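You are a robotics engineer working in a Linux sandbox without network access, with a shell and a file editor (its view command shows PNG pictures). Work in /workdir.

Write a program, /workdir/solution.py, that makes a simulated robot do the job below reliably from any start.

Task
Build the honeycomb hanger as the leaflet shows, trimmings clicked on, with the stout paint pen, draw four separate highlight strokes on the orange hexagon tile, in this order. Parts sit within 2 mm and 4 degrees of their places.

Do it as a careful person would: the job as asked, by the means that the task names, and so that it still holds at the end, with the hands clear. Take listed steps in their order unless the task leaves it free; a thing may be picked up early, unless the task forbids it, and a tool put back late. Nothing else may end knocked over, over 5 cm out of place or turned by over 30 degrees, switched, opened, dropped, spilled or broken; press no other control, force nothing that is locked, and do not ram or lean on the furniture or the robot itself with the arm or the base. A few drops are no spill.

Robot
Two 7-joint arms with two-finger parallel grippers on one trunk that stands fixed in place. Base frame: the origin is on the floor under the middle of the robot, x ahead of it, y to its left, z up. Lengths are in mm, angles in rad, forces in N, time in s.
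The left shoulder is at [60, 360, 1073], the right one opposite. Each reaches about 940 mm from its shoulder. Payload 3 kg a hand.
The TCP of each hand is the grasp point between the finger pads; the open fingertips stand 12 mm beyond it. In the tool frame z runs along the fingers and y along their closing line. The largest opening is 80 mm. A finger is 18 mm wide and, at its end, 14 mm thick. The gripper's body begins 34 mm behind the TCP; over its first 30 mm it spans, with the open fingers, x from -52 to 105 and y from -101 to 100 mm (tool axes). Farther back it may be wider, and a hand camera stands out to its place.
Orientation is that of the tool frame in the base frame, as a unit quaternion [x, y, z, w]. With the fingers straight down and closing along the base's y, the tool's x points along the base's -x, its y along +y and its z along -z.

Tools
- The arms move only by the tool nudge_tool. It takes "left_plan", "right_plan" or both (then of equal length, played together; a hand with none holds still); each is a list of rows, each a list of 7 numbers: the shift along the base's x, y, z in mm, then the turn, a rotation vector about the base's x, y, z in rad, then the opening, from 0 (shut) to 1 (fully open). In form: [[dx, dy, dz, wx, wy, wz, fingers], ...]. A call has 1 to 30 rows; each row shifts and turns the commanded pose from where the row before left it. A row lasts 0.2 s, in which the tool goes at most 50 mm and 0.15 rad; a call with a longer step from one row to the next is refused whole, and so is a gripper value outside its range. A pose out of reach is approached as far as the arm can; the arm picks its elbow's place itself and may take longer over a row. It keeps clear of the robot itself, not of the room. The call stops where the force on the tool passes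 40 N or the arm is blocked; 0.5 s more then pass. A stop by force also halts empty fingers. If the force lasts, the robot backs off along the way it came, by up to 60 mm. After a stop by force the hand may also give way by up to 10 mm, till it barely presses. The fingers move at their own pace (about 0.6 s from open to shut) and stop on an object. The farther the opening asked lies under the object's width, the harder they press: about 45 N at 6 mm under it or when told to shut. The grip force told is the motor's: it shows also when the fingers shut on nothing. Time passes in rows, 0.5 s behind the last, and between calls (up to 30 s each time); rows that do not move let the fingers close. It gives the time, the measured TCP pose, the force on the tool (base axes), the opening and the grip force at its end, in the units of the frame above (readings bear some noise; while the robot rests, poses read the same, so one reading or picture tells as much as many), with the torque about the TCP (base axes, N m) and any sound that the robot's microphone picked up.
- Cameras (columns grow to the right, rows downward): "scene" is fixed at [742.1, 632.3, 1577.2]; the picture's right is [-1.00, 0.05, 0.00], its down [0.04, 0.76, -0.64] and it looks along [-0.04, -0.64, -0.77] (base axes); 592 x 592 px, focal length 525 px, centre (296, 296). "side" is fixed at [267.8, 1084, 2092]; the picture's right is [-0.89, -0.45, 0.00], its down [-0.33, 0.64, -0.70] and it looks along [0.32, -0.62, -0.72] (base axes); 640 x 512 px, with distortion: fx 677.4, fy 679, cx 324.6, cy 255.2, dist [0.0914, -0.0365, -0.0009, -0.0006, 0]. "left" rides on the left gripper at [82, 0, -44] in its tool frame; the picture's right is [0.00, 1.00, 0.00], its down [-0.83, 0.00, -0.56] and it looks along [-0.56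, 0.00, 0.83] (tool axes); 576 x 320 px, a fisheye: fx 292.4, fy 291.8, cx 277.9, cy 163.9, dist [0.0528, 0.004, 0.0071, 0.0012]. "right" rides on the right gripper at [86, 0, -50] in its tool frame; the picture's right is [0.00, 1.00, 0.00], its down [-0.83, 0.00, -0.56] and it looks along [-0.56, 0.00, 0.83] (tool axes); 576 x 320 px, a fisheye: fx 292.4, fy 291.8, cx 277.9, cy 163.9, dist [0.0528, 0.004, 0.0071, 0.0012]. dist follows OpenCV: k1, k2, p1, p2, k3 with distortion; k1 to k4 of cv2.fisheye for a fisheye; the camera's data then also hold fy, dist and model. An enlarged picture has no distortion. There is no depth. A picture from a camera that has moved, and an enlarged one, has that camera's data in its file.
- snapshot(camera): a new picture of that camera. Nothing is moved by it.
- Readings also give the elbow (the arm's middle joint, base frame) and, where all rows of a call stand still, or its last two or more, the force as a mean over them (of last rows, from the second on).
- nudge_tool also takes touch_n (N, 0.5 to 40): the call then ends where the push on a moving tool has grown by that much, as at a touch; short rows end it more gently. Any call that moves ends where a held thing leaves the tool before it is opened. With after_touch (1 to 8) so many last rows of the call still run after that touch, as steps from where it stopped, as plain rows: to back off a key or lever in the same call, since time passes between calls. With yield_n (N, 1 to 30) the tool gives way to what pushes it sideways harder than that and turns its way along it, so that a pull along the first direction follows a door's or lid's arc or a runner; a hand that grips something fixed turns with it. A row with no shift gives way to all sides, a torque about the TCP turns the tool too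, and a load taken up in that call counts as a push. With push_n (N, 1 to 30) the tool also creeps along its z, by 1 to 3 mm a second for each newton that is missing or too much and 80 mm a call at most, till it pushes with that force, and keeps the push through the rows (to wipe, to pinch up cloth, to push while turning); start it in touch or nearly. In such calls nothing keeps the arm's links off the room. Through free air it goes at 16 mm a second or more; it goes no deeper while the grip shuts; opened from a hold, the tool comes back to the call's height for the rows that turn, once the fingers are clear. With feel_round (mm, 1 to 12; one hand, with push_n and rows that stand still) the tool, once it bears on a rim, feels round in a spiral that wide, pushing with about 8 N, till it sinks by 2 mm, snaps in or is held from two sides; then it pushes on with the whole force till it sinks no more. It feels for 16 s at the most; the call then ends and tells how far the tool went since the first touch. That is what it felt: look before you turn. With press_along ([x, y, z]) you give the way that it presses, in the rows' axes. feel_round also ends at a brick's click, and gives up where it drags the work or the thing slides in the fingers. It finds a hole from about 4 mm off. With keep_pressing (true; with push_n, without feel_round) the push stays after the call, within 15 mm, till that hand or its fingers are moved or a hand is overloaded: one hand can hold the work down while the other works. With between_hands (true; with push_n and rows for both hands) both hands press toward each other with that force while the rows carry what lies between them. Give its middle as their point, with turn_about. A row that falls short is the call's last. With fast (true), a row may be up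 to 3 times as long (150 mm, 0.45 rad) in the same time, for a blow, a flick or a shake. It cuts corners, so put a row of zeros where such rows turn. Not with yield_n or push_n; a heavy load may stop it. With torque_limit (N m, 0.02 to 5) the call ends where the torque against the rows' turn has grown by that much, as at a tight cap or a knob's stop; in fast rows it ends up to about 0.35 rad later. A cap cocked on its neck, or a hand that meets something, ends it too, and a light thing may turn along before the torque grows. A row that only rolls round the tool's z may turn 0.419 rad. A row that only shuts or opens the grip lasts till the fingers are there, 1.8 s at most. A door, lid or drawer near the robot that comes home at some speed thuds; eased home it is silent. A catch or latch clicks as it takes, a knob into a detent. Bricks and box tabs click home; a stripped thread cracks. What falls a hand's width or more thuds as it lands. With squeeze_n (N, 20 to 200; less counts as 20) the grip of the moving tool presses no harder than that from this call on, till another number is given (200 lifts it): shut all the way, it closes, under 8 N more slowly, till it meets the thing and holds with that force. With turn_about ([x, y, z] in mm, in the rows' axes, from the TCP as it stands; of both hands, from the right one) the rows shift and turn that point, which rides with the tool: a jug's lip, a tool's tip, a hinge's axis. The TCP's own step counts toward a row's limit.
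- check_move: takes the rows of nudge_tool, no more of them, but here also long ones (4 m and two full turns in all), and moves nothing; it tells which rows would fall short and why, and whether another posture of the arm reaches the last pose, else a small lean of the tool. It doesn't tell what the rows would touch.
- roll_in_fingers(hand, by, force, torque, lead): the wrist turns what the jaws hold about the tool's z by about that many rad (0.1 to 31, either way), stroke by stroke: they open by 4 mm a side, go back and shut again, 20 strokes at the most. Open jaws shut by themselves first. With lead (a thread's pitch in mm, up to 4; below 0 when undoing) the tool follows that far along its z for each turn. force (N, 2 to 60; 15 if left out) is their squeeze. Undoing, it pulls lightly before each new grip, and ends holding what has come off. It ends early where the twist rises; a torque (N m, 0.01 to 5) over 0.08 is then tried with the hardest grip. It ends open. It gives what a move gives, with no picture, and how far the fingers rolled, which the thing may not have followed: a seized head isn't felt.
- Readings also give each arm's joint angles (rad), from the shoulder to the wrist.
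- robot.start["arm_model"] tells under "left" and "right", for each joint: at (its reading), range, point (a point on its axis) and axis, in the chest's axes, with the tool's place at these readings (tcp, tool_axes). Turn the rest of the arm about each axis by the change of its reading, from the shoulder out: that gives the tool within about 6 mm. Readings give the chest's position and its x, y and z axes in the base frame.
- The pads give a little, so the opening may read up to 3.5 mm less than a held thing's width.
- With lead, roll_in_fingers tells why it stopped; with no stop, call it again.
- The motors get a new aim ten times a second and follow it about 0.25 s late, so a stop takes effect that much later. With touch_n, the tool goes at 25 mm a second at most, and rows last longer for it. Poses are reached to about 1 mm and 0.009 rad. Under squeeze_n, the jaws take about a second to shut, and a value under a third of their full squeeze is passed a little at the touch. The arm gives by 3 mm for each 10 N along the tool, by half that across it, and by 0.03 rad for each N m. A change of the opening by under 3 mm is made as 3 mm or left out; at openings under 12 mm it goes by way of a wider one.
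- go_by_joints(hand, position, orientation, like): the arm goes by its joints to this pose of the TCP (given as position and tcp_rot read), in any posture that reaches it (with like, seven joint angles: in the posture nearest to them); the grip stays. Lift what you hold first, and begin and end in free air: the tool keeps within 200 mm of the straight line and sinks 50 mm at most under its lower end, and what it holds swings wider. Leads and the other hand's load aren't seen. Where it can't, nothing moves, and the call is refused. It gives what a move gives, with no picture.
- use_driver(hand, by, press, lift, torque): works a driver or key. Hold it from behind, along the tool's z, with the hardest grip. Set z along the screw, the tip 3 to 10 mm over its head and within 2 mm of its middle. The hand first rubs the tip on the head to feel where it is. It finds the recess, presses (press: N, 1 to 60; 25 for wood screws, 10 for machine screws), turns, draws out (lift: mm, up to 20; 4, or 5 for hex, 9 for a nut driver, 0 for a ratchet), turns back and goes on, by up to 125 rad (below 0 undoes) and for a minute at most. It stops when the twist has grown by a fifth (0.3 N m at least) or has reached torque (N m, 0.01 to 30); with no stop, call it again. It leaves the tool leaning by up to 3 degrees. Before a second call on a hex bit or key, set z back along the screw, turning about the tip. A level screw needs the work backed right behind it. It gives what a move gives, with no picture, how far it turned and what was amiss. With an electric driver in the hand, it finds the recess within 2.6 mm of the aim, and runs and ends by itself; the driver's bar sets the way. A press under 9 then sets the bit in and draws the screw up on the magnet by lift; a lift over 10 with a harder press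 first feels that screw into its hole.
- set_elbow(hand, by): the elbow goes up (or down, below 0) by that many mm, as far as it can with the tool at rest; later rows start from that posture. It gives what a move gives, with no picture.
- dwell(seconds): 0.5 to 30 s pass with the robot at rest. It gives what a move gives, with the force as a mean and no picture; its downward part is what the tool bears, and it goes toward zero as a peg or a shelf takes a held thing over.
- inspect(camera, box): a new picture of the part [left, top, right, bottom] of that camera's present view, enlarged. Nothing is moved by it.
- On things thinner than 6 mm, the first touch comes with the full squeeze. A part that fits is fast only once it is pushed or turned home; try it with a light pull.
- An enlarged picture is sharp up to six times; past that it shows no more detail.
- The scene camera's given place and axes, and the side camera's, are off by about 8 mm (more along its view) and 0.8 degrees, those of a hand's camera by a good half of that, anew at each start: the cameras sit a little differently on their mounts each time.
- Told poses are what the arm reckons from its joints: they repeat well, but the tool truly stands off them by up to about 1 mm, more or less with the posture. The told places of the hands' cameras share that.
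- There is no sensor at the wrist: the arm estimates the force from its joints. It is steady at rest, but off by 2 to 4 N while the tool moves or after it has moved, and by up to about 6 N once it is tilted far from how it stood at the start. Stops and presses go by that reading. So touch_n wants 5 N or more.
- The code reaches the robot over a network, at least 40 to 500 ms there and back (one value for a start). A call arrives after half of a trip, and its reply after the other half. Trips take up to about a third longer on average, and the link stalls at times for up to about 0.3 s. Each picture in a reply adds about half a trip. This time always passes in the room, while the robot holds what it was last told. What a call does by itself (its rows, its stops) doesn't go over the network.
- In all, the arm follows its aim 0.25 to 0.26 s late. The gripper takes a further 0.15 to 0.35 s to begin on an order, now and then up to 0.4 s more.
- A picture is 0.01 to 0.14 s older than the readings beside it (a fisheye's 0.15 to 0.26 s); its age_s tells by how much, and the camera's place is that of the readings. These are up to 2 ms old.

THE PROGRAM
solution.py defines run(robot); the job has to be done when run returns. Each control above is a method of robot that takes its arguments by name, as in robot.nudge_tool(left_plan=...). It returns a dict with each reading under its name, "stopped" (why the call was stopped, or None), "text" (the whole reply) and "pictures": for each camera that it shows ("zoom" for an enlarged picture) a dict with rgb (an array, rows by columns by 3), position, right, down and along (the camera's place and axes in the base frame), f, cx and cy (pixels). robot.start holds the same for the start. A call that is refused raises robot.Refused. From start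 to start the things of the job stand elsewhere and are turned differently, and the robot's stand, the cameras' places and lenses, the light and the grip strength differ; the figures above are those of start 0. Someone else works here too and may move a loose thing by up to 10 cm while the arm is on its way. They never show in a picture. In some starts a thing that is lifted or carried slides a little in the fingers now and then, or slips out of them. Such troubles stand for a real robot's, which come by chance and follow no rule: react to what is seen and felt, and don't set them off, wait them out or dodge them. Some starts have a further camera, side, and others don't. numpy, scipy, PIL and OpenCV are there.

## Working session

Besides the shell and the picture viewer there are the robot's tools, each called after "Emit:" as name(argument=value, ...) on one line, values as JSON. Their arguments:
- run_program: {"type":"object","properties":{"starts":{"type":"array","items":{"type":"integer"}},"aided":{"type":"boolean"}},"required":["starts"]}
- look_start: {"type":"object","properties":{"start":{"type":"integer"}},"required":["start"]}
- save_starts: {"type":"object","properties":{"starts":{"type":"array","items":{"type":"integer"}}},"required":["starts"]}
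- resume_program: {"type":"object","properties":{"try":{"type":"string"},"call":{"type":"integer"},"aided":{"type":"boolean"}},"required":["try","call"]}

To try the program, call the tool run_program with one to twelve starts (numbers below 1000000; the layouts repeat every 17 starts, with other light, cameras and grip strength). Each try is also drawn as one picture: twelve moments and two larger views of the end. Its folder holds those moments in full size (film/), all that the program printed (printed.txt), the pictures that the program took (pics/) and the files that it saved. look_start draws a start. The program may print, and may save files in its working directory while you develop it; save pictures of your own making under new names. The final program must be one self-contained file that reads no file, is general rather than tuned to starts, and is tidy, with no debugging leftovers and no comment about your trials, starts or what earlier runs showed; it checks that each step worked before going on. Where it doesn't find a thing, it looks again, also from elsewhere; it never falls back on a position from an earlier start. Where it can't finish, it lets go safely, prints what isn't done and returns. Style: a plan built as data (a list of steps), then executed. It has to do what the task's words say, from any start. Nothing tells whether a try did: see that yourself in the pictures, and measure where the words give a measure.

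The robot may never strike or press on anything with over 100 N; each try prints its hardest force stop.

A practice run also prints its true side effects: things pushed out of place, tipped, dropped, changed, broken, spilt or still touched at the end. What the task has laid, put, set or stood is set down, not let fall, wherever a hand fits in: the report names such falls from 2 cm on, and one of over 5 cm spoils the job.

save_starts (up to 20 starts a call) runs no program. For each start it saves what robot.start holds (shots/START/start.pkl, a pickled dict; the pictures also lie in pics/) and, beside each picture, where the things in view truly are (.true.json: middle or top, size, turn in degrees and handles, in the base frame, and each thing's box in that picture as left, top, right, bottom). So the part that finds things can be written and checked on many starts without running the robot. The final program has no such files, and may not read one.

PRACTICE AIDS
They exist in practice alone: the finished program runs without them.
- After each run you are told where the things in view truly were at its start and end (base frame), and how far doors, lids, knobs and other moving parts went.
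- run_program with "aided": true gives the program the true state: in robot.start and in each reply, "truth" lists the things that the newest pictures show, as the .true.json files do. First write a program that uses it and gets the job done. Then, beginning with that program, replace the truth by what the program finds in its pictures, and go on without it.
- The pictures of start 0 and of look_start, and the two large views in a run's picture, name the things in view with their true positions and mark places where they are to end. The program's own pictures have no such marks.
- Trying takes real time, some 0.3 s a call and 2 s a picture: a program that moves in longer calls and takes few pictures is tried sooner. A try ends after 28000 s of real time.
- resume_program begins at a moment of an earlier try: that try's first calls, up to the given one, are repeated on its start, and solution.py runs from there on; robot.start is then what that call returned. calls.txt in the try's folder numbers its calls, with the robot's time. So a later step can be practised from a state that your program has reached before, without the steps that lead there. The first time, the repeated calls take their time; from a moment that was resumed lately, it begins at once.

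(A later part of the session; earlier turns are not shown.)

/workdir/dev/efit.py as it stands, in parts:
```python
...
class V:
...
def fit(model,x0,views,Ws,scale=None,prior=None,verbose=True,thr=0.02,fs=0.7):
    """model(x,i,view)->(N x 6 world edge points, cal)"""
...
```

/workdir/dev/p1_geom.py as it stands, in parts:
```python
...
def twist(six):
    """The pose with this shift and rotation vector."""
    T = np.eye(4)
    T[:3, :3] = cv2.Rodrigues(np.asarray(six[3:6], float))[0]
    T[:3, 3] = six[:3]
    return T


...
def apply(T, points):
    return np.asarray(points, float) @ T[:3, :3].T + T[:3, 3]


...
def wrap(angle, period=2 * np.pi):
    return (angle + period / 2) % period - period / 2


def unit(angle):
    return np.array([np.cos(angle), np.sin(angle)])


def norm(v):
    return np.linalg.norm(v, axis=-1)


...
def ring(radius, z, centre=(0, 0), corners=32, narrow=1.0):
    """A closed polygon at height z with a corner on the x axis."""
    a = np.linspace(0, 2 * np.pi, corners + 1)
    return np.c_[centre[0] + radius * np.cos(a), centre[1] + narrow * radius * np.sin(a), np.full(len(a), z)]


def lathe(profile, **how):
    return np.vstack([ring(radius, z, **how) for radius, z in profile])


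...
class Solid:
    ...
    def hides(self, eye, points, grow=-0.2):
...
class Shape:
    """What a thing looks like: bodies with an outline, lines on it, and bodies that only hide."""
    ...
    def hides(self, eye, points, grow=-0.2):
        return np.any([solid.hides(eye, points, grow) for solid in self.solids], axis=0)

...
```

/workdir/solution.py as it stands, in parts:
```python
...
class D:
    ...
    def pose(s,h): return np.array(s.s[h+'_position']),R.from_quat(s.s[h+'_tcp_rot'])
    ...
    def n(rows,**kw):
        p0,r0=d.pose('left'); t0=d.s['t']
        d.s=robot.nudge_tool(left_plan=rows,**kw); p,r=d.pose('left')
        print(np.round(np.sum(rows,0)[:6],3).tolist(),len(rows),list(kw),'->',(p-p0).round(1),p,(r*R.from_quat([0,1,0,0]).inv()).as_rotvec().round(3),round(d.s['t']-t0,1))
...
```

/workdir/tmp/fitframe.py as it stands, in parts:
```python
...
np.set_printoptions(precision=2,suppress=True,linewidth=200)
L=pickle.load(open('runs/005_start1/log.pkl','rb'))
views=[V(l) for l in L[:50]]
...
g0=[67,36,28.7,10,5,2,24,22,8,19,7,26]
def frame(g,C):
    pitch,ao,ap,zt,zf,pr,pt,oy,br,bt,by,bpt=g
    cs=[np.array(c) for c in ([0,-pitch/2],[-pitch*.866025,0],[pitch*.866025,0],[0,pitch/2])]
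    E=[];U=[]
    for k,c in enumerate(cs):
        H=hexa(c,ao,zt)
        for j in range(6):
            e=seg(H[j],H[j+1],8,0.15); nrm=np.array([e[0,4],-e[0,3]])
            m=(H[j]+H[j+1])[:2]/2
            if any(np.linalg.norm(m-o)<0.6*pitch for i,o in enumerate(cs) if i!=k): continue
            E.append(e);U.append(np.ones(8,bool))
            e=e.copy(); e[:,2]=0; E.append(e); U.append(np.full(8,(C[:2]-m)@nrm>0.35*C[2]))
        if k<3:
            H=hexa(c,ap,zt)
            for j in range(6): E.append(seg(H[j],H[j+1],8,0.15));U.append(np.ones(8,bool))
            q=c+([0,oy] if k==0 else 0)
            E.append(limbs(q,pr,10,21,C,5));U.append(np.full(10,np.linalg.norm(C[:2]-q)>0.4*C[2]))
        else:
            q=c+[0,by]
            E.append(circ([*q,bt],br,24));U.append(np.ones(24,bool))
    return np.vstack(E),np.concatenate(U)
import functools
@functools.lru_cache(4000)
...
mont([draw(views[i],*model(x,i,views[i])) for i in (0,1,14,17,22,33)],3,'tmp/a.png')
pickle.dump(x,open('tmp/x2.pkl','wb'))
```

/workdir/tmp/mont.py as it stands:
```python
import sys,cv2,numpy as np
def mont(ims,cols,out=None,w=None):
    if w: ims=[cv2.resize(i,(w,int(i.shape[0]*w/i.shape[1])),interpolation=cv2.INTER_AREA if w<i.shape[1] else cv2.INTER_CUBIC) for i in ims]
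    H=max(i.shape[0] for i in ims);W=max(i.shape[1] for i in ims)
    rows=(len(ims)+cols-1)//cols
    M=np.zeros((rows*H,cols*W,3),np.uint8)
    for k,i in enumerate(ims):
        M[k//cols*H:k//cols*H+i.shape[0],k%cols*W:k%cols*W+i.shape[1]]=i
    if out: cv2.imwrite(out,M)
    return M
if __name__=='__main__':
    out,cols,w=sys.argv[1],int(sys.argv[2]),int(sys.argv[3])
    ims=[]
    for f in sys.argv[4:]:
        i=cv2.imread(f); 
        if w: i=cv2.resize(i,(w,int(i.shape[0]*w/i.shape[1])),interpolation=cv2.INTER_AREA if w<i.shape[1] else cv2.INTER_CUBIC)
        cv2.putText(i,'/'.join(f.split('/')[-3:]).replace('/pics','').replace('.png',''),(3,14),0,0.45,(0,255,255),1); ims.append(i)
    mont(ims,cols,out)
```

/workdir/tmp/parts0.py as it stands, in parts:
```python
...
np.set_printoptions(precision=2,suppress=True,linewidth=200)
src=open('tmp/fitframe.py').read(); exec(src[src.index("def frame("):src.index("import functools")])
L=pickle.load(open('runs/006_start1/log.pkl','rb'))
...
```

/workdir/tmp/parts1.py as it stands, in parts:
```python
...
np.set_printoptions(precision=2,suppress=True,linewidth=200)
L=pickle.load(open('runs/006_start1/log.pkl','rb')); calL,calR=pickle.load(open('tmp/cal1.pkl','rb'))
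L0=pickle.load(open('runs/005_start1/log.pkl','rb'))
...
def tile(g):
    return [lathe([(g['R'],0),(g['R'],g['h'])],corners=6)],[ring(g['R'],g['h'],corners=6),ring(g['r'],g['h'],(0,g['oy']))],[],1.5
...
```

View /workdir/tmp/a.png

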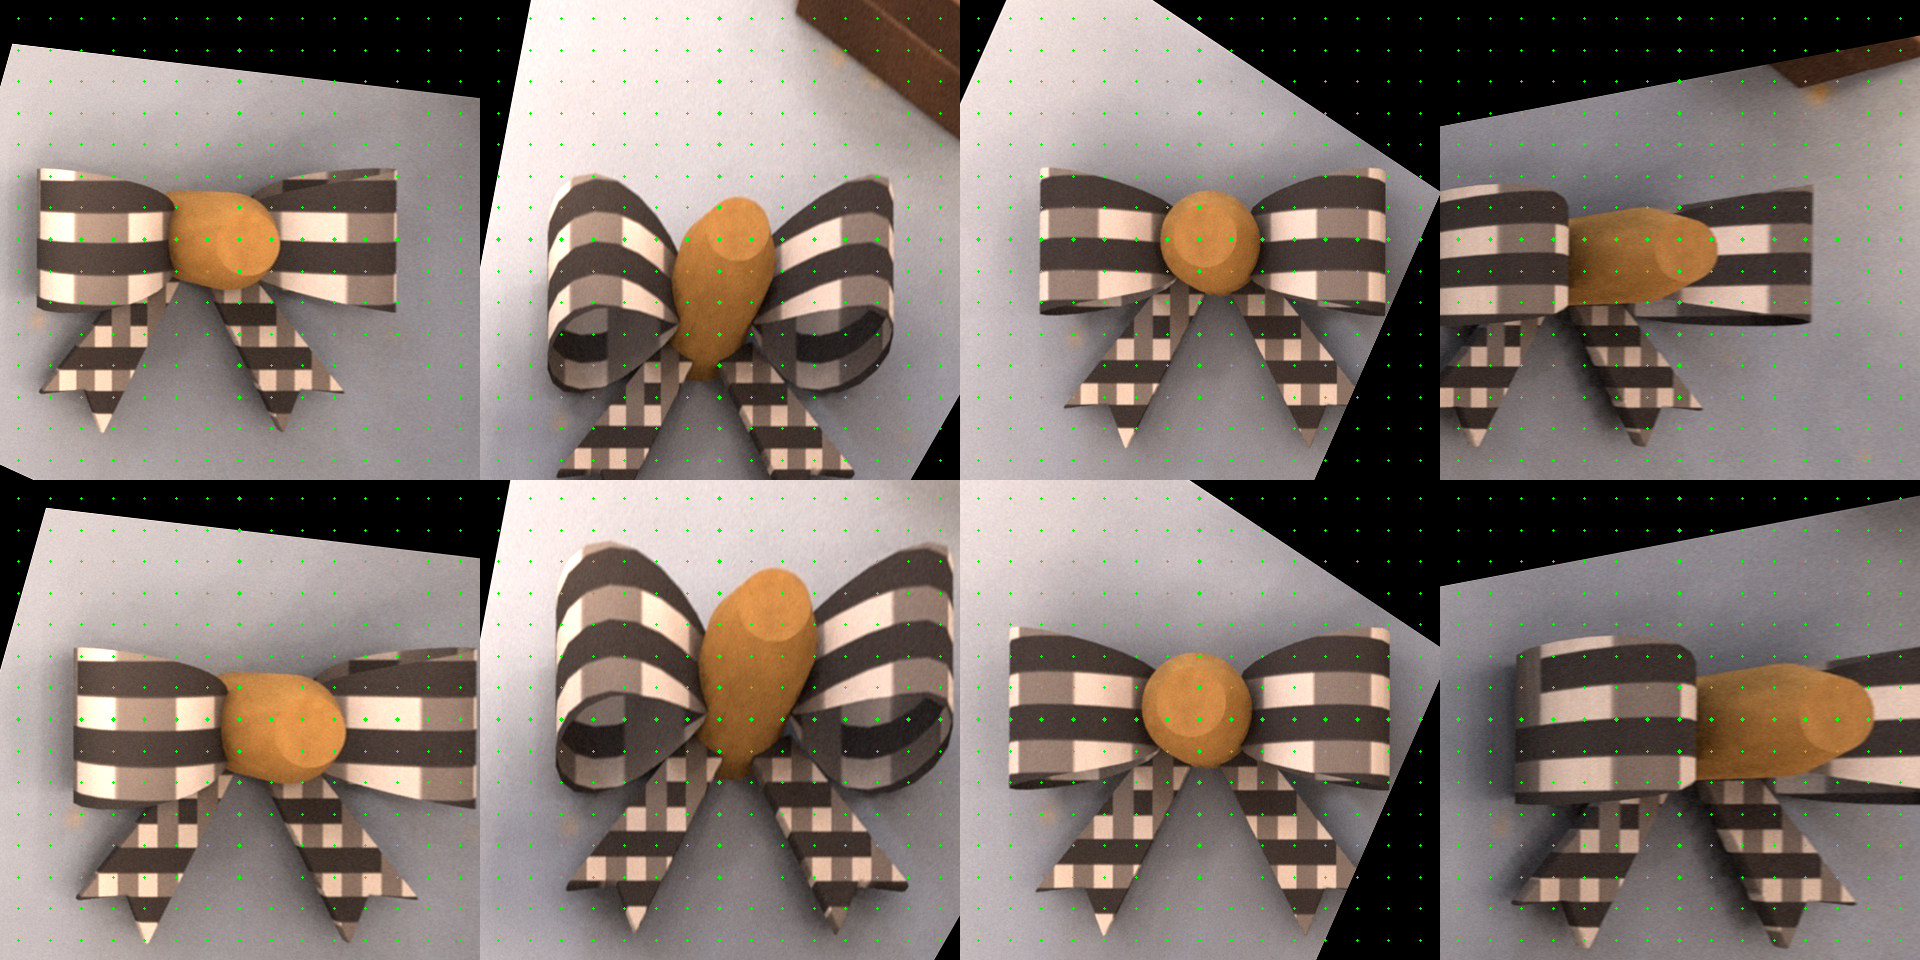

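```bash
cd /workdir; cat > tmp/stale.py <<'E'
import sys; sys.path.insert(0,'dev'); sys.path.insert(0,'tmp')
from efit import *
np.set_printoptions(precision=2,suppress=True,linewidth=200)
src=open('tmp/fitframe.py').read(); exec(src[src.index("def frame("):src.index("import functools")])
x2=pickle.load(open('tmp/x2.pkl','rb')); calL,calR=pickle.load(open('tmp/cal1.pkl','rb'))
for L,cal,idx in ((pickle.load(open('runs/005_start1/log.pkl','rb')),calL,range(50)),(pickle.load(open('runs/006_start1/log.pkl','rb')),calR,range(16,22))):
  out=''
  for i in idx:
    v=V(L[i]); E,U=frame(x2[10:22],(v.C-x2[6:9])@R.from_euler('z',x2[9]).as_matrix())
    def m(x,i,v):
        Rm=R.from_euler('z',x[3]).as_matrix()
        return np.c_[E[:,:3]@Rm.T+x[:3],E[:,3:]@Rm.T],cal,U
    x,_=fit(m,x2[6:10],[v],[2,1,.5,.5],verbose=False)
    out+=('\n' if L[i]['tag']=='frame' else '')+'%s %.2f | '%(x[:3]-x2[6:9],np.degrees(x[3]-x2[9]))
  print(out)
L=pickle.load(open('runs/006_start1/log.pkl','rb'))
for i in range(16,28):
    v=V(L[i]); print(i,v.tr.T@(v.C-v.tp),np.degrees(R.from_matrix(v.tr.T@v.A).as_rotvec()),L[i]['pic']['age_s'],L[i]['s']['right_joint angles'])
E
python3 tmp/stale.py
```

```text
[ 0.01 -0.58 -0.23] 0.25 | [ 0.07 -0.36 -0.39] 0.12 | [ 0.01 -0.19 -0.32] 0.07 | [ 0.06 -0.28 -0.33] -0.01 | [ 0.07 -0.18 -0.28] -0.00 | 
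[ 0.    0.09 -0.35] -0.19 | [-0.04  0.38  0.06] -0.05 | [-0.03  0.18 -0.05] -0.02 | [-0.01  0.07 -0.33] -0.05 | [-0.03  0.2   0.07] -0.02 | 
[ 0.04 -0.2   0.6 ] -0.21 | [-0.1   0.26 -0.02] -0.07 | [-0.14 -0.02  0.14] -0.01 | [-0.16 -0.04  0.11] 0.01 | [-0.17 -0.1   0.08] -0.04 | 
[ 0.3   0.53 -0.74] 0.08 | [-0.1   0.18  0.32] 0.02 | [-0.22 -0.03  0.32] 0.05 | [-0.2  0.1  0.2] 0.02 | [-0.24  0.07  0.25] 0.01 | 
[-0.06  0.2  -0.18] -0.17 | [0.2  0.18 0.62] -0.05 | [0.17 0.02 0.46] 0.05 | [ 0.03 -0.01  0.23] 0.04 | [0.   0.04 0.43] 0.01 | 
[ 0.25  0.58 -0.16] -0.16 | [ 0.01  0.05 -0.43] -0.11 | [ 0.13  0.02 -0.04] 0.03 | [ 0.02 -0.   -0.17] 0.01 | [ 0.05 -0.03  0.03] 0.01 | 
[ 0.05  0.79 -0.03] 0.04 | [ 0.06 -0.29  0.03] -0.04 | [-0.04 -0.12  0.13] 0.07 | [-0.04 -0.1  -0.19] 0.05 | [-0.   -0.04  0.12] 0.01 | 
[ 0.21 -0.29  0.24] 0.24 | [ 0.03 -0.08  0.38] 0.08 | [0.05 0.03 0.45] 0.06 | [0.   0.06 0.44] 0.02 | [0.13 0.04 0.43] -0.01 | 
[-0.07 -0.05 -0.4 ] -0.07 | [-0.18 -0.13 -0.41] 0.05 | [-0.11 -0.01 -0.09] 0.08 | [-0.19 -0.12 -0.44] -0.03 | [-0.19 -0.11 -0.34] 0.00 | 
[ 0.24 -0.06 -0.19] 0.25 | [ 0.02  0.03 -0.54] -0.11 | [-0.06  0.11 -0.47] 0.04 | [ 0.15  0.   -0.22] 0.00 | [ 0.01  0.01 -0.54] -0.04 | 

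[ 0.01  0.86 -0.86] -0.03 | 
[ 0.27 -0.06 -0.91] -0.10 | 
[-0.05  1.01 -0.51] 0.01 | 
[ 0.09  0.74 -0.31] 0.10 | 
[ 0.37  0.78 -1.2 ] -0.18 | 
[ 0.29  0.59 -0.55] -0.31 | 
16 [ 85.88  -0.34 -50.39] [-26.74 -27.04  86.96] 0.172 [0.3, 0.986, 0.363, 1.119, -0.335, 1.093, -0.941]
17 [ 85.8    0.36 -50.36] [-26.99 -26.9   87.05] 0.164 [0.468, 0.986, 0.089, 1.112, -0.086, 1.049, 0.565]
18 [ 85.67   1.04 -50.53] [-26.94 -26.73  87.08] 0.174 [0.634, 0.84, -0.117, 1.534, -0.304, 0.445, 0.822]
19 [ 86.34   0.69 -51.59] [-26.87 -26.52  87.11] 0.166 [0.653, 0.96, -0.202, 1.127, 0.195, 1.07, 1.939]
20 [ 86.42   0.96 -50.75] [-26.81 -26.63  87.13] 0.163 [0.517, 0.845, -0.058, 1.299, 0.403, 0.916, 1.747]
21 [ 85.2    0.28 -50.9 ] [-26.86 -27.04  87.21] 0.184 [0.428, 0.859, 0.161, 1.11, -0.134, 1.178, -0.126]
22 [ 85.6    0.41 -50.1 ] [-26.92 -26.82  87.16] 0.182 [0.316, 0.735, 0.024, 1.663, -0.023, 0.744, 0.347]
23 [ 85.89  -0.88 -51.34] [-26.77 -27.06  87.05] 0.175 [0.049, 0.78, 0.293, 1.691, -0.321, 0.716, -0.993]
24 [ 86.87  -0.27 -50.55] [-26.68 -26.86  87.2 ] 0.168 [-0.199, 0.677, 0.62, 1.887, -0.562, 0.756, -2.269]
25 [ 85.66  -0.46 -50.59] [-26.72 -27.04  86.92] 0.161 [0.052, 0.728, 0.326, 1.67, -0.293, 0.792, -0.983]
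26 [ 86.1    0.32 -50.76] [-26.72 -26.74  87.27] 0.155 [0.546, 0.805, -0.185, 1.646, 0.208, 0.712, 1.456]
27 [ 85.73  -0.14 -49.99] [-26.89 -26.93  87.25] 0.182 [0.251, 0.717, 0.093, 1.831, -0.119, 0.593, 0.113]
```

```bash
cd /workdir
cat > dev/p2_things.py <<'E'

# --------------------------------------------------------------------------- the kit

TILE_RADIUS, TILE_HEIGHT, TILE_WIDTH = 32.0, 14.0, 55.4
HANGING_HOLE = (0.0, 22.0)
CELLS = {"orange": (0.0, -34.0), "teal": (-58.9, 0.0), "white": (58.9, 0.0), "top": (0.0, 34.0)}
POCKETS = ("orange", "teal", "white")
LOBE_RADIUS, POCKET_RADIUS = 42.0, 32.5
FLOOR, RIM, DECK, PEG_TOP = 6.0, 12.0, 20.0, 26.0
PEGS = {"bead": (0.0, -12.0), "bee": CELLS["teal"], "sunflower": CELLS["white"], "bow": (0.0, 44.0)}
PEN_LENGTH, PEN_RADIUS, PEN_FOOT, STAND_HEIGHT = 125.0, 8.0, 9.0, 46.0


def hexagon(radius, z, centre=(0, 0)):
    return ring(radius, z, centre, corners=6)


def hexagon_discs(radius, top, centre=(0, 0)):
    corners = hexagon(radius * 0.7, 0, centre)[:6, :2]
    return [(*centre, radius * 0.866, top)] + [(*c, radius * 0.26, top) for c in corners]


def frame_shape():
    lines, hiders = [], []
    for name, centre in CELLS.items():
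        hiders.append(lathe([(LOBE_RADIUS, 1.3), (LOBE_RADIUS, RIM)], centre=centre, corners=6))
        for z in (1.3, RIM):
            corners = hexagon(LOBE_RADIUS, z, centre)
            for side in np.stack([corners[:-1], corners[1:]], 1):
                if np.sum(norm(np.array(list(CELLS.values())) - side.mean(0)[:2]) < LOBE_RADIUS) == 1:
                    lines.append(side * 0.88 + side[::-1] * 0.12)
        if name in POCKETS:
            lines.append(hexagon(POCKET_RADIUS, RIM, centre))
    bodies = [lathe([(1.95, RIM), (1.95, PEG_TOP - 1.2), (1.2, PEG_TOP)], centre=peg, corners=16)
              for peg in PEGS.values()]
    boss = lathe([(9, RIM), (9, DECK + 1.3)], centre=PEGS["bow"])
    return Shape(bodies + [boss], lines + [ring(9, DECK + 1.3, PEGS["bow"])], hiders, step=2.0)


def tile_shape(hole):
    body = lathe([(TILE_RADIUS, 1.6), (TILE_RADIUS, TILE_HEIGHT)], corners=6)
    return Shape([body], [hexagon(TILE_RADIUS, TILE_HEIGHT)] + 3 * [ring(2.5, TILE_HEIGHT, hole)], step=1.3)


def bead_shape():
    return Shape([lathe([(7.5, 0), (7.5, 10.5), (4.2, 14)])], [ring(7.5, 10.5)], step=0.5)


def sunflower_shape():
    radius = np.tile([14.2, 15.7, 16.9, 18, 18.9, 18, 16.9, 15.7], 11)[:81]
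    angle = (np.arange(81) / 8 - 0.5) * np.pi / 5
    petals = np.c_[radius * np.cos(angle), radius * np.sin(angle), np.full(81, 3.3)]
    return Shape([lathe([(7.45, 3.3), (7.45, 12.7), (5, 15)])], [petals], step=0.8)


def bee_shape():
    length, width, waist, dome = 15.9, 8.35, 9.1, 4.8
    back = [(length * np.cos(a), waist + dome * np.sin(a)) for a in np.linspace(0, 1.45, 6)]
    arc = np.linspace(0, np.pi, 13)
    stripes = []
    for x in (-11.5, -7.4, -3.85, 3.85, 7.15, 10.5):
        size = np.sqrt(1 - (x / length) ** 2)
        stripes.append(np.c_[np.full(15, x), np.r_[1, np.cos(arc), -1] * width * size,
                             np.r_[0.5, waist + dome * size * np.sin(arc), 0.5]])
    wing = apply(pose(-1, 4.8, 0, -0.49), lathe([(7.5, 13.3), (7.5, 14.6)], narrow=0.48, corners=24))
    return Shape([lathe([(length, 0)] + back, narrow=width / length), wing, wing * [1, -1, 1]], stripes, step=0.8)


def bow_shape():
    knot = lathe([(7.5, 0), (7.9, 10), (6.4, 14), (5, 16)])
    x, z = np.array([9, 13.5, 18, 22, 26]), np.array([11.7, 13.7, 14.8, 15.2, 14.7])
    checks = [np.c_[x, np.full(5, y), z] for y in (-5, 0, 5)] + [[(18, 0, z[2]), (18, 5, z[2])]]
    tail = [(2.3, -10, 2.5), (15.5, -35, 2.5), (18, -28, 2.5), (26, -28, 2.5), (14, -14, 2.5)]
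    loop = np.vstack([box([at], [-half, half], [17.5 - top, top - 0.3])
                      for at, half, top in zip([6, *x, 28.7], [3, 6, 9, 10.5, 11.5, 12, 12], [9.5, *z, 10.5])])
    both = [np.array([side, 1, 1]) for side in (1, -1)]
    return Shape([knot], [np.array(line) * side for line in checks + [tail] for side in both],
                 [loop * side for side in both], step=0.9)


def pen_shape():
    barrel = lathe([(1.5, 0), (3, 8), (7.5, 22), (7.5, 105)])
    cap = lathe([(PEN_RADIUS, 105), (PEN_RADIUS, PEN_LENGTH)])
    return Shape([barrel, cap], [ring(PEN_RADIUS, 105), ring(7.5, 45)], step=1.5)


def stand_shape():
    corner = [(23 + 6 * np.cos(a), 23 + 6 * np.sin(a), 0) for a in np.linspace(0, np.pi / 2, 5)]
    rim = np.vstack([apply(pose(yaw=k * np.pi / 2), corner) for k in range(4)] + [corner[:1]])
    top = rim + [0, 0, STAND_HEIGHT]
    return Shape([np.vstack([rim, top])], [top, ring(9, STAND_HEIGHT)], step=2.0)


class Kind:
    """A thing of the kit.

    discs: (x, y, radius, top) of upright cylinders that it fills.  period: the turn after which it
    looks the same.  grips: (heading of the hand, width, height of the fingertips) to hold it by.
    """

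    def __init__(self, shape, discs, period, grips=()):
        self.shape, self.period, self.grips = shape, period, list(grips)
        self.discs = np.array(discs, float)
        self.radius = max(norm(self.discs[:, :2]) + self.discs[:, 2])
        self.height = self.discs[:, 3].max()
        self.rim = np.vstack([ring(r, 0, (x, y), corners=max(6, int(r / 1.5))) for x, y, r, _ in self.discs])


def grips(step, width, tips, first=0):
    return [(heading * DEG, width, tips) for heading in range(first, first + 360, step)]


def tile_kind(hole, period):
    return Kind(tile_shape(hole), hexagon_discs(TILE_RADIUS, TILE_HEIGHT), period, grips(60, TILE_WIDTH, 7.0))


KINDS = {
    "frame": Kind(frame_shape(), sum((hexagon_discs(LOBE_RADIUS, RIM, c) for c in CELLS.values()), [])
                  + [(*peg, 2, PEG_TOP) for peg in PEGS.values()] + [(*PEGS["bow"], 9, DECK), (0, 88, 22, 9)],
                  360 * DEG),
    "orange": tile_kind(HANGING_HOLE, 360 * DEG),
    "white": tile_kind((0, 0), 60 * DEG),
    "teal": tile_kind((0, 0), 60 * DEG),
    "bead": Kind(bead_shape(), [(0, 0, 7.5, 14)], 6 * DEG, grips(12, 15, 2.0)),
    "sunflower": Kind(sunflower_shape(), [(0, 0, 19, 3.3), (0, 0, 7.5, 15)], 36 * DEG, grips(12, 15, 4.5)),
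    "bee": Kind(bee_shape(), [(0, 0, 9.5, 15), (-8, 0, 8, 14), (8, 0, 8, 14)], 360 * DEG, grips(180, 17, 2.0)),
    "bow": Kind(bow_shape(), [(0, 0, 8, 16)] + [(s * x, y, r, top) for s in (1, -1) for x, y, r, top in
                                                [(18, 0, 12, 16), (24, 7, 6, 16), (24, -7, 6, 16),
                                                 (10, -17, 7, 4), (18, -27, 9, 4)]],
                360 * DEG, grips(180, 16, 5.0)),
    "stand": Kind(stand_shape(), [(x, y, 15, STAND_HEIGHT) for x in (-16, 0, 16) for y in (-16, 0, 16)], 90 * DEG),
    "pen": Kind(pen_shape(), [(0, 0, PEN_RADIUS + 2, PEN_LENGTH)], 6 * DEG, grips(15, 16, 92.0)),
}

E
cat > dev/p3_vision.py <<'E'

# --------------------------------------------------------------------------- seeing

class View:
    """An enlarged picture of a hand's camera, with the true place of that camera."""

    def __init__(self, picture, told, correction, hiders=()):
        self.rgb = picture["rgb"]
        self.f, self.centre = picture["f"], np.array([picture["cx"], picture["cy"]]) - 0.5
        self.size = np.array(self.rgb.shape[1::-1])
        self.told, self.camera = told, told @ correction
        self.hiders = list(hiders)
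        self.tone = cv2.GaussianBlur(np.log(self.rgb.astype(np.float32) + 30), (0, 0), 0.9)

    def pixels(self, points):
        q = apply(inv(self.camera), points)
        return self.centre + self.f * q[..., :2] / np.maximum(q[..., 2:], 1)

    def on_plane(self, pixels, z):
        rays = np.append((pixels - self.centre) / self.f, np.ones_like(pixels[..., :1]), -1) @ self.camera[:3, :3].T
        return self.camera[:3, 3] + rays * (z - self.camera[2, 3]) / rays[..., 2:]

    def sample(self, image, pixels):
        flat = pixels.astype(np.float32).reshape(len(pixels), -1, 2)
        values = cv2.remap(image, flat, None, cv2.INTER_LINEAR, borderMode=cv2.BORDER_REPLICATE)
        return values.reshape(pixels.shape[:-1] + image.shape[2:])

    def shows(self, points, others=()):
        """Which points lie in the picture, hidden neither by the fingers nor by the other things."""
        at = self.pixels(points)
        seen = np.all((at > 4) & (at < self.size - 5), axis=-1)
        for shape, T in self.hiders + list(others):
            back = inv(T)
            seen &= ~shape.hides(apply(back, self.camera[:3, 3]), apply(back, points), grow=0.3)
        return seen

    def edges(self, shape, T, others=(), sparse=1.0):
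        """Per visible edge point: its pixel, the normal there, how a twist of T moves it, and mm per pixel."""
        C = inv(self.camera) @ T
        points, along = shape.edges(inv(C)[:3, 3], sparse)
        seen = self.shows(apply(T, points), others) if len(points) else np.zeros(0, bool)
        points, along = points[seen], along[seen]
        q = apply(C, points)
        slope = np.zeros((len(q), 2, 3))
        slope[:, 0, 0] = slope[:, 1, 1] = 1
        slope[:, :, 2] = -q[:, :2] / q[:, 2:]
        slope = slope @ C[:3, :3] * (self.f / q[:, 2])[:, None, None]
        tangent = np.einsum("nij,nj->ni", slope, along)
        normal = tangent[:, ::-1] * [1, -1] / np.maximum(norm(tangent), 1e-9)[:, None]
        motion = np.concatenate([slope, np.cross(points[:, None], slope)], axis=2)
        return self.centre + self.f * q[:, :2] / q[:, 2:], normal, motion, q[:, 2] / self.f

    def nearest_edges(self, pixels, normal, reach):
        """How far along each normal the picture's edge lies (pixels), and whether there is one."""
        steps = np.arange(-reach - 2, reach + 3)
        tangent = normal[:, ::-1] * [1, -1]
        strip = self.sample(self.tone, pixels[:, None, None] + steps[:, None, None] * normal[:, None, None]
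                            + np.arange(-2, 3)[:, None] * tangent[:, None, None])
        across = norm((strip[:, 2:] - strip[:, :-2]).mean(2)) / 2
        lengthwise = norm(strip[:, 1:-1, -1] - strip[:, 1:-1, 0]) / 4
        before, here, after = across[:, :-2], across[:, 1:-1], across[:, 2:]
        peak = (here >= before) & (here > after) & (here > 0.014) & (here > 1.5 * lengthwise[:, 1:-1])
        best = np.argmax(peak * np.sqrt(here) * np.exp(-0.8 * (steps[2:-2] / reach) ** 2), axis=1)
        k = np.arange(len(best)), best
        fraction = 0.5 * (before[k] - after[k]) / np.minimum(before[k] - 2 * here[k] + after[k], -1e-9)
        return steps[2:-2][best] + np.clip(fraction, -1, 1), peak[k]

    def directions(self, blur):
        """The direction of the picture's edges as cosine and sine of twice their normal's angle."""
        gx, gy = (cv2.Sobel(self.tone, cv2.CV_32F, *order, scale=1 / 8) for order in ((1, 0), (0, 1)))
        xx, yy, xy = (gx * gx).sum(2), (gy * gy).sum(2), (gx * gy).sum(2)
        return cv2.GaussianBlur(np.dstack([xx - yy, 2 * xy]) / (xx + yy + 0.035 ** 2)[..., None], (0, 0), blur)


class Sighting:
    """A fitted pose, the share of the edges that agree with it, and how many were in view."""

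    def __init__(self, T, quality=0.0, count=0):
        self.pose, self.quality, self.count = T, quality, count


def refine(view, shape, T, expected, doubt, others=(), reaches=(2.5, 1.5, 1.0, 0.6, 0.4)):
    """Pulls a shape onto the picture's edges; doubt tells how far it may stand from the expected pose."""
    for reach in reaches:
        pixels, normal, motion, scale = view.edges(shape, T, others)
        if len(pixels) < 15:
            return Sighting(T)
        offset, found = view.nearest_edges(pixels, normal, max(2, int(reach / scale.mean())))
        offset, slope = offset * scale, np.einsum("ni,nij->nj", normal, motion) * scale[:, None]
        away = inv(expected) @ T
        away = np.r_[away[:3, 3], Rotation.from_matrix(away[:3, :3]).as_rotvec()]
        stiff, step = 1 / np.square(doubt), np.zeros(6)
        for _ in range(6):
            loose = max(0.3 * reach, 0.5 * scale.mean())
            weight = found / (1 + ((offset - slope @ step) / loose) ** 2) * min(1, 60 / len(pixels)) / loose ** 2
            step = np.linalg.solve(slope.T @ (slope * weight[:, None]) + np.diag(stiff),
                                   slope.T @ (weight * offset) - stiff * away)
        T = T @ twist(step)
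    agree = found & (abs(offset - slope @ step) < np.maximum(0.35, 1.1 * scale))
    return Sighting(T, agree.mean(), len(agree))


def locate(view, shape, guess, doubt, shift=(3, 3, 0), turn=0.0, others=(), tries=3):
    """The best fit of a shape within that shift (along its own axes) and turn of the guess."""
    pixels, _, _, scale = view.edges(shape, guess, others)
    if len(pixels) < 15:
        return Sighting(guess)
    size = norm(pixels - pixels.mean(0)).mean() * scale.mean()
    grain = max(1.0, 2 * scale.mean(), max(shift) / 12)
    field = view.directions(0.5 * grain / scale.mean())
    shifts = box(*(np.linspace(-s, s, 2 * round(s / g) + 1) for s, g in zip(shift, (grain, grain, 2 * grain))))
    starts = []
    for yaw in np.linspace(-turn, turn, 2 * round(turn * size / grain) + 1):
        spin = pose(yaw=yaw)
        at, normal, motion, _ = view.edges(shape, guess @ spin, others, sparse=max(1, len(pixels) / 130))
        if len(at) < 8:
            continue
        wanted = np.c_[normal[:, 0] ** 2 - normal[:, 1] ** 2, 2 * normal[:, 0] * normal[:, 1]]
        moved = at[:, None] + (shifts @ spin[:3, :3]) @ motion[:, :, :3].transpose(0, 2, 1)
        score = np.einsum("nsk,nk->s", view.sample(field, moved), wanted) / len(at)
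        starts.append((score.max(), guess @ pose(*shifts[score.argmax()], yaw)))
    peaks = [s for k, s in enumerate(starts) if s[0] >= max(n[0] for n in starts[max(0, k - 2):k + 3])]
    reaches = grain * np.array([1.5, 1.2, 0.8, 0.6, 0.4])
    sightings = [refine(view, shape, T, T, doubt, others, reaches)
                 for _, T in sorted(peaks, key=lambda s: -s[0])[:tries]]
    return max(sightings, key=lambda s: s.quality, default=Sighting(guess))

E
cat > dev/p4_hand.py <<'E'

# --------------------------------------------------------------------------- the hands

FINGERTIP, FULL_GAP = 12.0, 80.0
FINGERS_DOWN = np.diag([-1.0, 1, -1, 1])


def tool_pose(stance):
    """A stance is (x, y, z, heading, tilt): the hand's camera faces along the heading, the fingers
    close across it, and a positive tilt points them that way."""
    return pose(*stance[:4]) @ twist([0, 0, 0, 0, -stance[4], 0]) @ FINGERS_DOWN


def stance_of(T):
    heading = np.arctan2(-T[0, 1], T[1, 1])
    return np.r_[T[:3, 3], heading, np.arctan2(T[:2, 2] @ unit(heading), -T[2, 2])]


def raised(stance, by):
    return stance + [0, 0, by, 0, 0]


def finger_shape(gap):
    pad = box([-9.5, 9.5], [gap / 2 - 1, gap / 2 + 14], [-10, 12])
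    root = np.vstack([box([-10, 10], [gap / 2 + 3, gap / 2 + 16], [-8]), box([-12, 12], [gap / 2, gap / 2 + 28], [-36])])
    body = box([-32, 32], [-101, 101], [-34, -100])
    return Shape(hiders=[part * [1, side, 1] for part in (pad, root) for side in (1, -1)] + [body])


def camera_pose(picture):
    T = np.eye(4)
    T[:3, :3] = Rotation.from_matrix(np.c_[picture["right"], picture["down"], picture["along"]]).as_matrix()
    T[:3, 3] = picture["position"]
    return T


class Hand:
    """One arm with its gripper and camera.  It keeps track of the pose that it was last told."""

    def __init__(self, robot, side):
        self.robot, self.side = robot, side
        self.sign = 1 if side == "left" else -1
        start = robot.start
        self.shoulder = np.add(start["chest position"], start["arm_model"][side]["point"][0] @ np.array(start["chest axes"]))
        self.read(start)
        self.aim = self.tool
        self.stance = self.wound(stance_of(self.tool))
        self.opening = min(1.0, self.gap / FULL_GAP + 0.01)
        self.lens = start["pictures"][side]
        self.mount = inv(self.tool) @ camera_pose(self.lens)
        self.correction = np.eye(4)
        self.settled = True

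    def read(self, reply):
        self.tool = np.eye(4)
        self.tool[:3, :3] = Rotation.from_quat(reply[self.side + "_tcp_rot"]).as_matrix()
        self.tool[:3, 3] = reply[self.side + "_position"]
        self.gap = reply[self.side + "_finger_gap"]
        self.force = np.array(reply[self.side + "_force"])
        self.stopped, self.text = reply["stopped"], reply["text"]

    # ----- reach

    def bearing(self, point):
        return np.arctan2(point[1] - self.shoulder[1], point[0] - self.shoulder[0])

    def wrist_turn(self, stance):
        """How far the last joint stands from the middle of its range."""
        return wrap(stance[3] - self.bearing(stance) + self.sign * 45 * DEG)

    def wound(self, stance):
        """The same stance, its heading counted the way the wrist can turn."""
        return np.r_[stance[:3], self.bearing(stance) - self.sign * 45 * DEG + self.wrist_turn(stance), stance[4]]

    def stretch(self, stance):
        """The distance from the shoulder to the wrist; the straight arm has 719."""
        axis = np.r_[np.sin(stance[4]) * unit(stance[3]), -np.cos(stance[4])]
        flange = stance[:3] - 207 * axis - self.shoulder
        along = flange @ axis
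        return np.hypot(along, norm(flange - along * axis) - 88)

    def rows(self, stances, step, turn):
        rows, last, before = [], self.aim, self.stance
        for goal in stances:
            count = int(max(norm(goal[:3] - before[:3]) / step, norm(goal[3:] - before[3:]) / turn)) + 1
            for share in np.arange(1, count + 1) / count:
                T = tool_pose(before + share * (goal - before))
                rows.append([*(T[:3, 3] - last[:3, 3]), *Rotation.from_matrix((T @ inv(last))[:3, :3]).as_rotvec()])
                last = T
            before = goal
        return [[*map(float, row), self.opening] for row in rows]

    def can_follow(self, stances):
        rows = self.rows([self.wound(s) for s in stances], 300, 0.8)
        return "every row is in reach" in self.robot.check_move(**{self.side + "_plan": rows[:30]})["text"]

    # ----- moving

    def play(self, rows, **how):
        self.read(self.robot.nudge_tool(**{self.side + "_plan": rows}, **how))

    def move(self, *stances, gap=None, step=40.0, rest=0, **how):
        """Goes through the stances.  Tells whether it got to the last one without a stop."""
        stances = [self.wound(s) for s in stances]
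        if gap is not None:
            self.opening = float(np.clip(gap / FULL_GAP, 0, 1))
        rows = self.rows(stances, step, 0.13) + rest * [[0, 0, 0, 0, 0, 0, self.opening]]
        for k in range(0, len(rows), 30):
            self.play(rows[k:k + 30], **how)
            if self.stopped:
                break
        self.stance, self.aim = stances[-1], tool_pose(stances[-1])
        self.settled = rest >= 3 and not self.stopped
        miss = inv(self.aim) @ self.tool
        arrived = not self.stopped and norm(miss[:3, 3]) < 4 and np.trace(miss) > 4 - 0.03 ** 2
        if not arrived:
            self.aim, self.stance = self.tool, self.wound(stance_of(self.tool))
        return arrived

    def rest(self, rows=3, **how):
        self.play(rows * [[0, 0, 0, 0, 0, 0, self.opening]], **how)
        self.settled = True

    def grip(self, gap, **how):
        self.opening = float(np.clip(gap / FULL_GAP, 0, 1))
        self.rest(5, **how)

    # ----- looking

    def fisheye_pixels(self, points):
        q = apply(inv(self.tool @ self.mount @ self.correction), points)
        angle = np.arctan2(norm(q[:, :2]), q[:, 2])
        bent = angle * (1 + sum(k * angle ** (2 * n + 2) for n, k in enumerate(self.lens["dist"])))
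        return [self.lens["cx"], self.lens["cy"]] + self.lens["f"] * q[:, :2] * (bent / (norm(q[:, :2]) + 1e-9))[:, None]

    def look(self, points=None):
        """A picture that just holds these points, or a wide one."""
        if not self.settled:
            self.rest()
        size = np.array(self.lens["rgb"].shape[1::-1])
        middle, half = size / 2, np.array([200.0, 160.0])
        if points is not None:
            at = self.fisheye_pixels(np.asarray(points))
            middle = np.clip((at.min(0) + at.max(0)) / 2, 20, size - 20)
            half = np.clip(np.max(at.max(0) - at.min(0)) / 2, 40, 200) * np.ones(2)
            half[1] = min(half[1], middle[1], size[1] - middle[1])
        corners = np.r_[np.maximum(middle - half, 0), np.minimum(middle + half, size)]
        picture = self.robot.inspect(camera=self.side, box=[int(c) for c in corners])["pictures"]["zoom"]
        told = camera_pose(picture)
        view = View(picture, told, self.correction, [(finger_shape(self.gap), told @ inv(self.mount))])
        view.tool = told @ inv(self.mount)
        return view

E
cat > dev/dbg.py <<'E'

import pickle as _pk
_LOG = []
_look = Hand.look
def _logged_look(self, *a, **k):
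    v = _look(self, *a, **k)
    import sys
    _LOG.append(dict(hand=self.side, rgb=v.rgb, f=v.f, centre=v.centre, told=v.told, correction=self.correction.copy(), gap=self.gap,
                     tool=v.tool, mount=self.mount, tag=sys._getframe(1).f_code.co_name + ':' + str(getattr(self, 'tag', ''))))
    return v
Hand.look = _logged_look
def _save():
    _pk.dump(_LOG, open('log.pkl', 'wb'))
E
cat > dev/x_survey.py <<'E'
def run(robot):
    H=[Hand(robot,s) for s in ('left','right')]
    for h in H: h.move(np.array([450,h.sign*450,1050,0,0]),gap=80)
    for h in H:
        for y in (430,150):
            h.move(np.array([690,h.sign*y,1040,0,0]),rest=3); h.look()
        h.move(np.array([450,h.sign*450,1050,0,0]),gap=80)
    _save()
E
cat > dev/build.sh <<'E'
#!/bin/bash
# usage: build.sh [extra files]
cd /workdir; cat dev/p[0-9]_*.py "$@" > solution.py; python3 -c "import time;t=time.time();import solution;print('built',time.time()-t)"
E
chmod +x dev/build.sh; dev/build.sh dev/dbg.py dev/x_survey.py
```

```text
built 0.8104138374328613
```

Emit:
run_program(starts=[17,18,19,20,21,22], aided=true)

```text
start 17: the program ran to its end; ended at 21 s after 12 calls; force stops 0; side effects: none; picture: runs/008_start17/film.png
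truly, at the start (base frame, mm): honeycomb frame middle [775.0, 27.0, 753.0], turned -138.0 degrees; teal hexagon tile middle [808.0, -454.0, 747.0], turned 72.0 degrees; orange hexagon tile middle [672.0, 268.0, 747.0], turned -52.0 degrees; white hexagon tile middle [856.0, 298.0, 747.0], turned -22.0 degrees; red bead middle [839.0, 191.0, 747.0], turned 76.0 degrees; small sunflower middle [808.0, -161.0, 747.0], turned -70.0 degrees; gingham bow middle [929.0, -320.0, 748.0], turned 37.0 degrees; resin bee middle [736.0, 346.0, 747.0], turned 31.0 degrees; stout paint pen middle [820.0, -326.0, 811.0], turned -100.0 degrees; pen stand middle [819.0, -327.0, 763.0], turned -100.0 degrees
truly, at the end (base frame, mm): honeycomb frame middle [775.0, 27.0, 753.0], turned -138.0 degrees; teal hexagon tile middle [808.0, -454.0, 747.0], turned 72.0 degrees; orange hexagon tile middle [672.0, 268.0, 747.0], turned -52.0 degrees; white hexagon tile middle [856.0, 298.0, 747.0], turned -22.0 degrees; red bead middle [839.0, 191.0, 747.0], turned 76.0 degrees; small sunflower middle [808.0, -161.0, 747.0], turned -70.0 degrees; gingham bow middle [929.0, -320.0, 748.0], turned 37.0 degrees; resin bee middle [736.0, 346.0, 747.0], turned 31.0 degrees; stout paint pen middle [820.0, -326.0, 811.0], turned -100.0 degrees

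start 18: the program ran to its end; ended at 22 s after 12 calls; force stops 0; side effects: none; picture: runs/008_start18/film.png
truly, at the start (base frame, mm): honeycomb frame middle [743.0, 27.0, 753.0], turned -82.0 degrees; teal hexagon tile middle [648.0, -302.0, 747.0], turned 93.0 degrees; orange hexagon tile middle [692.0, 266.0, 747.0], turned 164.0 degrees; white hexagon tile middle [761.0, 362.0, 747.0], turned 64.0 degrees; red bead middle [718.0, 190.0, 747.0], turned -65.0 degrees; small sunflower middle [790.0, -200.0, 747.0], turned 29.0 degrees; gingham bow middle [702.0, -134.0, 748.0], turned 16.0 degrees; resin bee middle [823.0, 241.0, 747.0], turned 120.0 degrees; stout paint pen middle [816.0, -307.0, 811.0], turned -78.0 degrees; pen stand middle [816.0, -308.0, 763.0], turned -78.0 degrees
truly, at the end (base frame, mm): honeycomb frame middle [743.0, 27.0, 753.0], turned -82.0 degrees; teal hexagon tile middle [648.0, -302.0, 747.0], turned 93.0 degrees; orange hexagon tile middle [692.0, 266.0, 747.0], turned 164.0 degrees; white hexagon tile middle [761.0, 362.0, 747.0], turned 64.0 degrees; red bead middle [718.0, 190.0, 747.0], turned -65.0 degrees; small sunflower middle [790.0, -200.0, 747.0], turned 29.0 degrees; gingham bow middle [702.0, -134.0, 748.0], turned 16.0 degrees; resin bee middle [823.0, 241.0, 747.0], turned 120.0 degrees; stout paint pen middle [816.0, -307.0, 811.0], turned -78.0 degrees

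start 19: the program ran to its end; ended at 20 s after 12 calls; force stops 0; side effects: none; picture: runs/008_start19/film.png
truly, at the start (base frame, mm): honeycomb frame middle [819.0, -61.0, 753.0], turned -97.0 degrees; teal hexagon tile middle [620.0, -8.0, 747.0], turned -45.0 degrees; orange hexagon tile middle [753.0, 400.0, 747.0], turned -147.0 degrees; white hexagon tile middle [601.0, 146.0, 747.0], turned -109.0 degrees; red bead middle [762.0, 266.0, 747.0], turned -141.0 degrees; small sunflower middle [697.0, 207.0, 747.0], turned -112.0 degrees; gingham bow middle [658.0, -138.0, 748.0], turned 22.0 degrees; resin bee middle [682.0, 296.0, 747.0], turned -14.0 degrees; stout paint pen middle [781.0, -257.0, 811.0], turned -129.0 degrees; pen stand middle [780.0, -257.0, 763.0], turned -129.0 degrees
truly, at the end (base frame, mm): honeycomb frame middle [819.0, -61.0, 753.0], turned -97.0 degrees; teal hexagon tile middle [620.0, -8.0, 747.0], turned -45.0 degrees; orange hexagon tile middle [753.0, 400.0, 747.0], turned -147.0 degrees; white hexagon tile middle [601.0, 146.0, 747.0], turned -109.0 degrees; red bead middle [762.0, 266.0, 747.0], turned -141.0 degrees; small sunflower middle [697.0, 207.0, 747.0], turned -112.0 degrees; gingham bow middle [658.0, -138.0, 748.0], turned 22.0 degrees; resin bee middle [682.0, 296.0, 747.0], turned -14.0 degrees; stout paint pen middle [781.0, -257.0, 811.0], turned -129.0 degrees

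start 20: the program ran to its end; ended at 22 s after 12 calls; force stops 0; side effects: none; picture: runs/008_start20/film.png
truly, at the start (base frame, mm): honeycomb frame middle [822.0, -57.0, 753.0], turned -84.0 degrees; teal hexagon tile middle [762.0, -263.0, 747.0], turned 76.0 degrees; orange hexagon tile middle [682.0, 139.0, 747.0], turned -151.0 degrees; white hexagon tile middle [893.0, 158.0, 747.0], turned 109.0 degrees; red bead middle [630.0, -46.0, 747.0], turned 42.0 degrees; small sunflower middle [658.0, -259.0, 747.0], turned 66.0 degrees; gingham bow middle [849.0, -272.0, 748.0], turned 86.0 degrees; resin bee middle [644.0, -139.0, 747.0], turned 62.0 degrees; stout paint pen middle [822.0, -380.0, 811.0], turned -103.0 degrees
truly, at the end (base frame, mm): honeycomb frame middle [822.0, -57.0, 753.0], turned -84.0 degrees; teal hexagon tile middle [762.0, -263.0, 747.0], turned 76.0 degrees; orange hexagon tile middle [682.0, 139.0, 747.0], turned -151.0 degrees; white hexagon tile middle [893.0, 158.0, 747.0], turned 109.0 degrees; red bead middle [630.0, -46.0, 747.0], turned 42.0 degrees; small sunflower middle [658.0, -259.0, 747.0], turned 66.0 degrees; gingham bow middle [849.0, -272.0, 748.0], turned 86.0 degrees; resin bee middle [644.0, -139.0, 747.0], turned 62.0 degrees; stout paint pen middle [822.0, -380.0, 811.0], turned -103.0 degrees

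start 21: the program ran to its end; ended at 21 s after 12 calls; force stops 0; side effects: none; picture: runs/008_start21/film.png
truly, at the start (base frame, mm): honeycomb frame middle [781.0, 107.0, 753.0], turned -2.0 degrees; teal hexagon tile middle [713.0, -60.0, 747.0], turned 51.0 degrees; orange hexagon tile middle [911.0, 321.0, 747.0], turned -70.0 degrees; white hexagon tile middle [725.0, 315.0, 747.0], turned -73.0 degrees; red bead middle [772.0, 498.0, 747.0], turned 178.0 degrees; small sunflower middle [862.0, -81.0, 747.0], turned -36.0 degrees; gingham bow middle [618.0, -61.0, 748.0], turned 0.0 degrees; resin bee middle [805.0, 359.0, 747.0], turned -53.0 degrees; stout paint pen middle [697.0, -262.0, 811.0], turned -109.0 degrees; pen stand middle [696.0, -262.0, 763.0], turned -109.0 degrees
truly, at the end (base frame, mm): honeycomb frame middle [781.0, 107.0, 753.0], turned -2.0 degrees; teal hexagon tile middle [713.0, -60.0, 747.0], turned 51.0 degrees; orange hexagon tile middle [911.0, 321.0, 747.0], turned -70.0 degrees; white hexagon tile middle [725.0, 315.0, 747.0], turned -73.0 degrees; red bead middle [772.0, 498.0, 747.0], turned 178.0 degrees; small sunflower middle [862.0, -81.0, 747.0], turned -36.0 degrees; gingham bow middle [618.0, -61.0, 748.0], turned 0.0 degrees; resin bee middle [805.0, 359.0, 747.0], turned -53.0 degrees; stout paint pen middle [697.0, -262.0, 811.0], turned -109.0 degrees; pen stand middle [696.0, -262.0, 763.0], turned -109.0 degrees

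start 22: the program ran to its end; ended at 23 s after 12 calls; force stops 0; side effects: none; picture: runs/008_start22/film.png
truly, at the start (base frame, mm): honeycomb frame middle [821.0, -96.0, 753.0], turned -94.0 degrees; teal hexagon tile middle [703.0, -341.0, 747.0], turned -89.0 degrees; orange hexagon tile middle [774.0, 300.0, 747.0], turned 7.0 degrees; white hexagon tile middle [789.0, 80.0, 747.0], turned -27.0 degrees; red bead middle [858.0, 156.0, 747.0], turned -45.0 degrees; small sunflower middle [642.0, -170.0, 747.0], turned -40.0 degrees; gingham bow middle [650.0, -82.0, 748.0], turned 139.0 degrees; resin bee middle [631.0, 45.0, 747.0], turned -144.0 degrees; stout paint pen middle [866.0, -355.0, 811.0], turned -128.0 degrees; pen stand middle [865.0, -355.0, 763.0], turned -128.0 degrees
truly, at the end (base frame, mm): honeycomb frame middle [821.0, -96.0, 753.0], turned -94.0 degrees; teal hexagon tile middle [703.0, -341.0, 747.0], turned -89.0 degrees; orange hexagon tile middle [774.0, 300.0, 747.0], turned 7.0 degrees; white hexagon tile middle [789.0, 80.0, 747.0], turned -27.0 degrees; red bead middle [858.0, 156.0, 747.0], turned -45.0 degrees; small sunflower middle [642.0, -170.0, 747.0], turned -40.0 degrees; gingham bow middle [650.0, -82.0, 748.0], turned 139.0 degrees; resin bee middle [631.0, 45.0, 747.0], turned -144.0 degrees; stout paint pen middle [866.0, -355.0, 811.0], turned -128.0 degrees
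```

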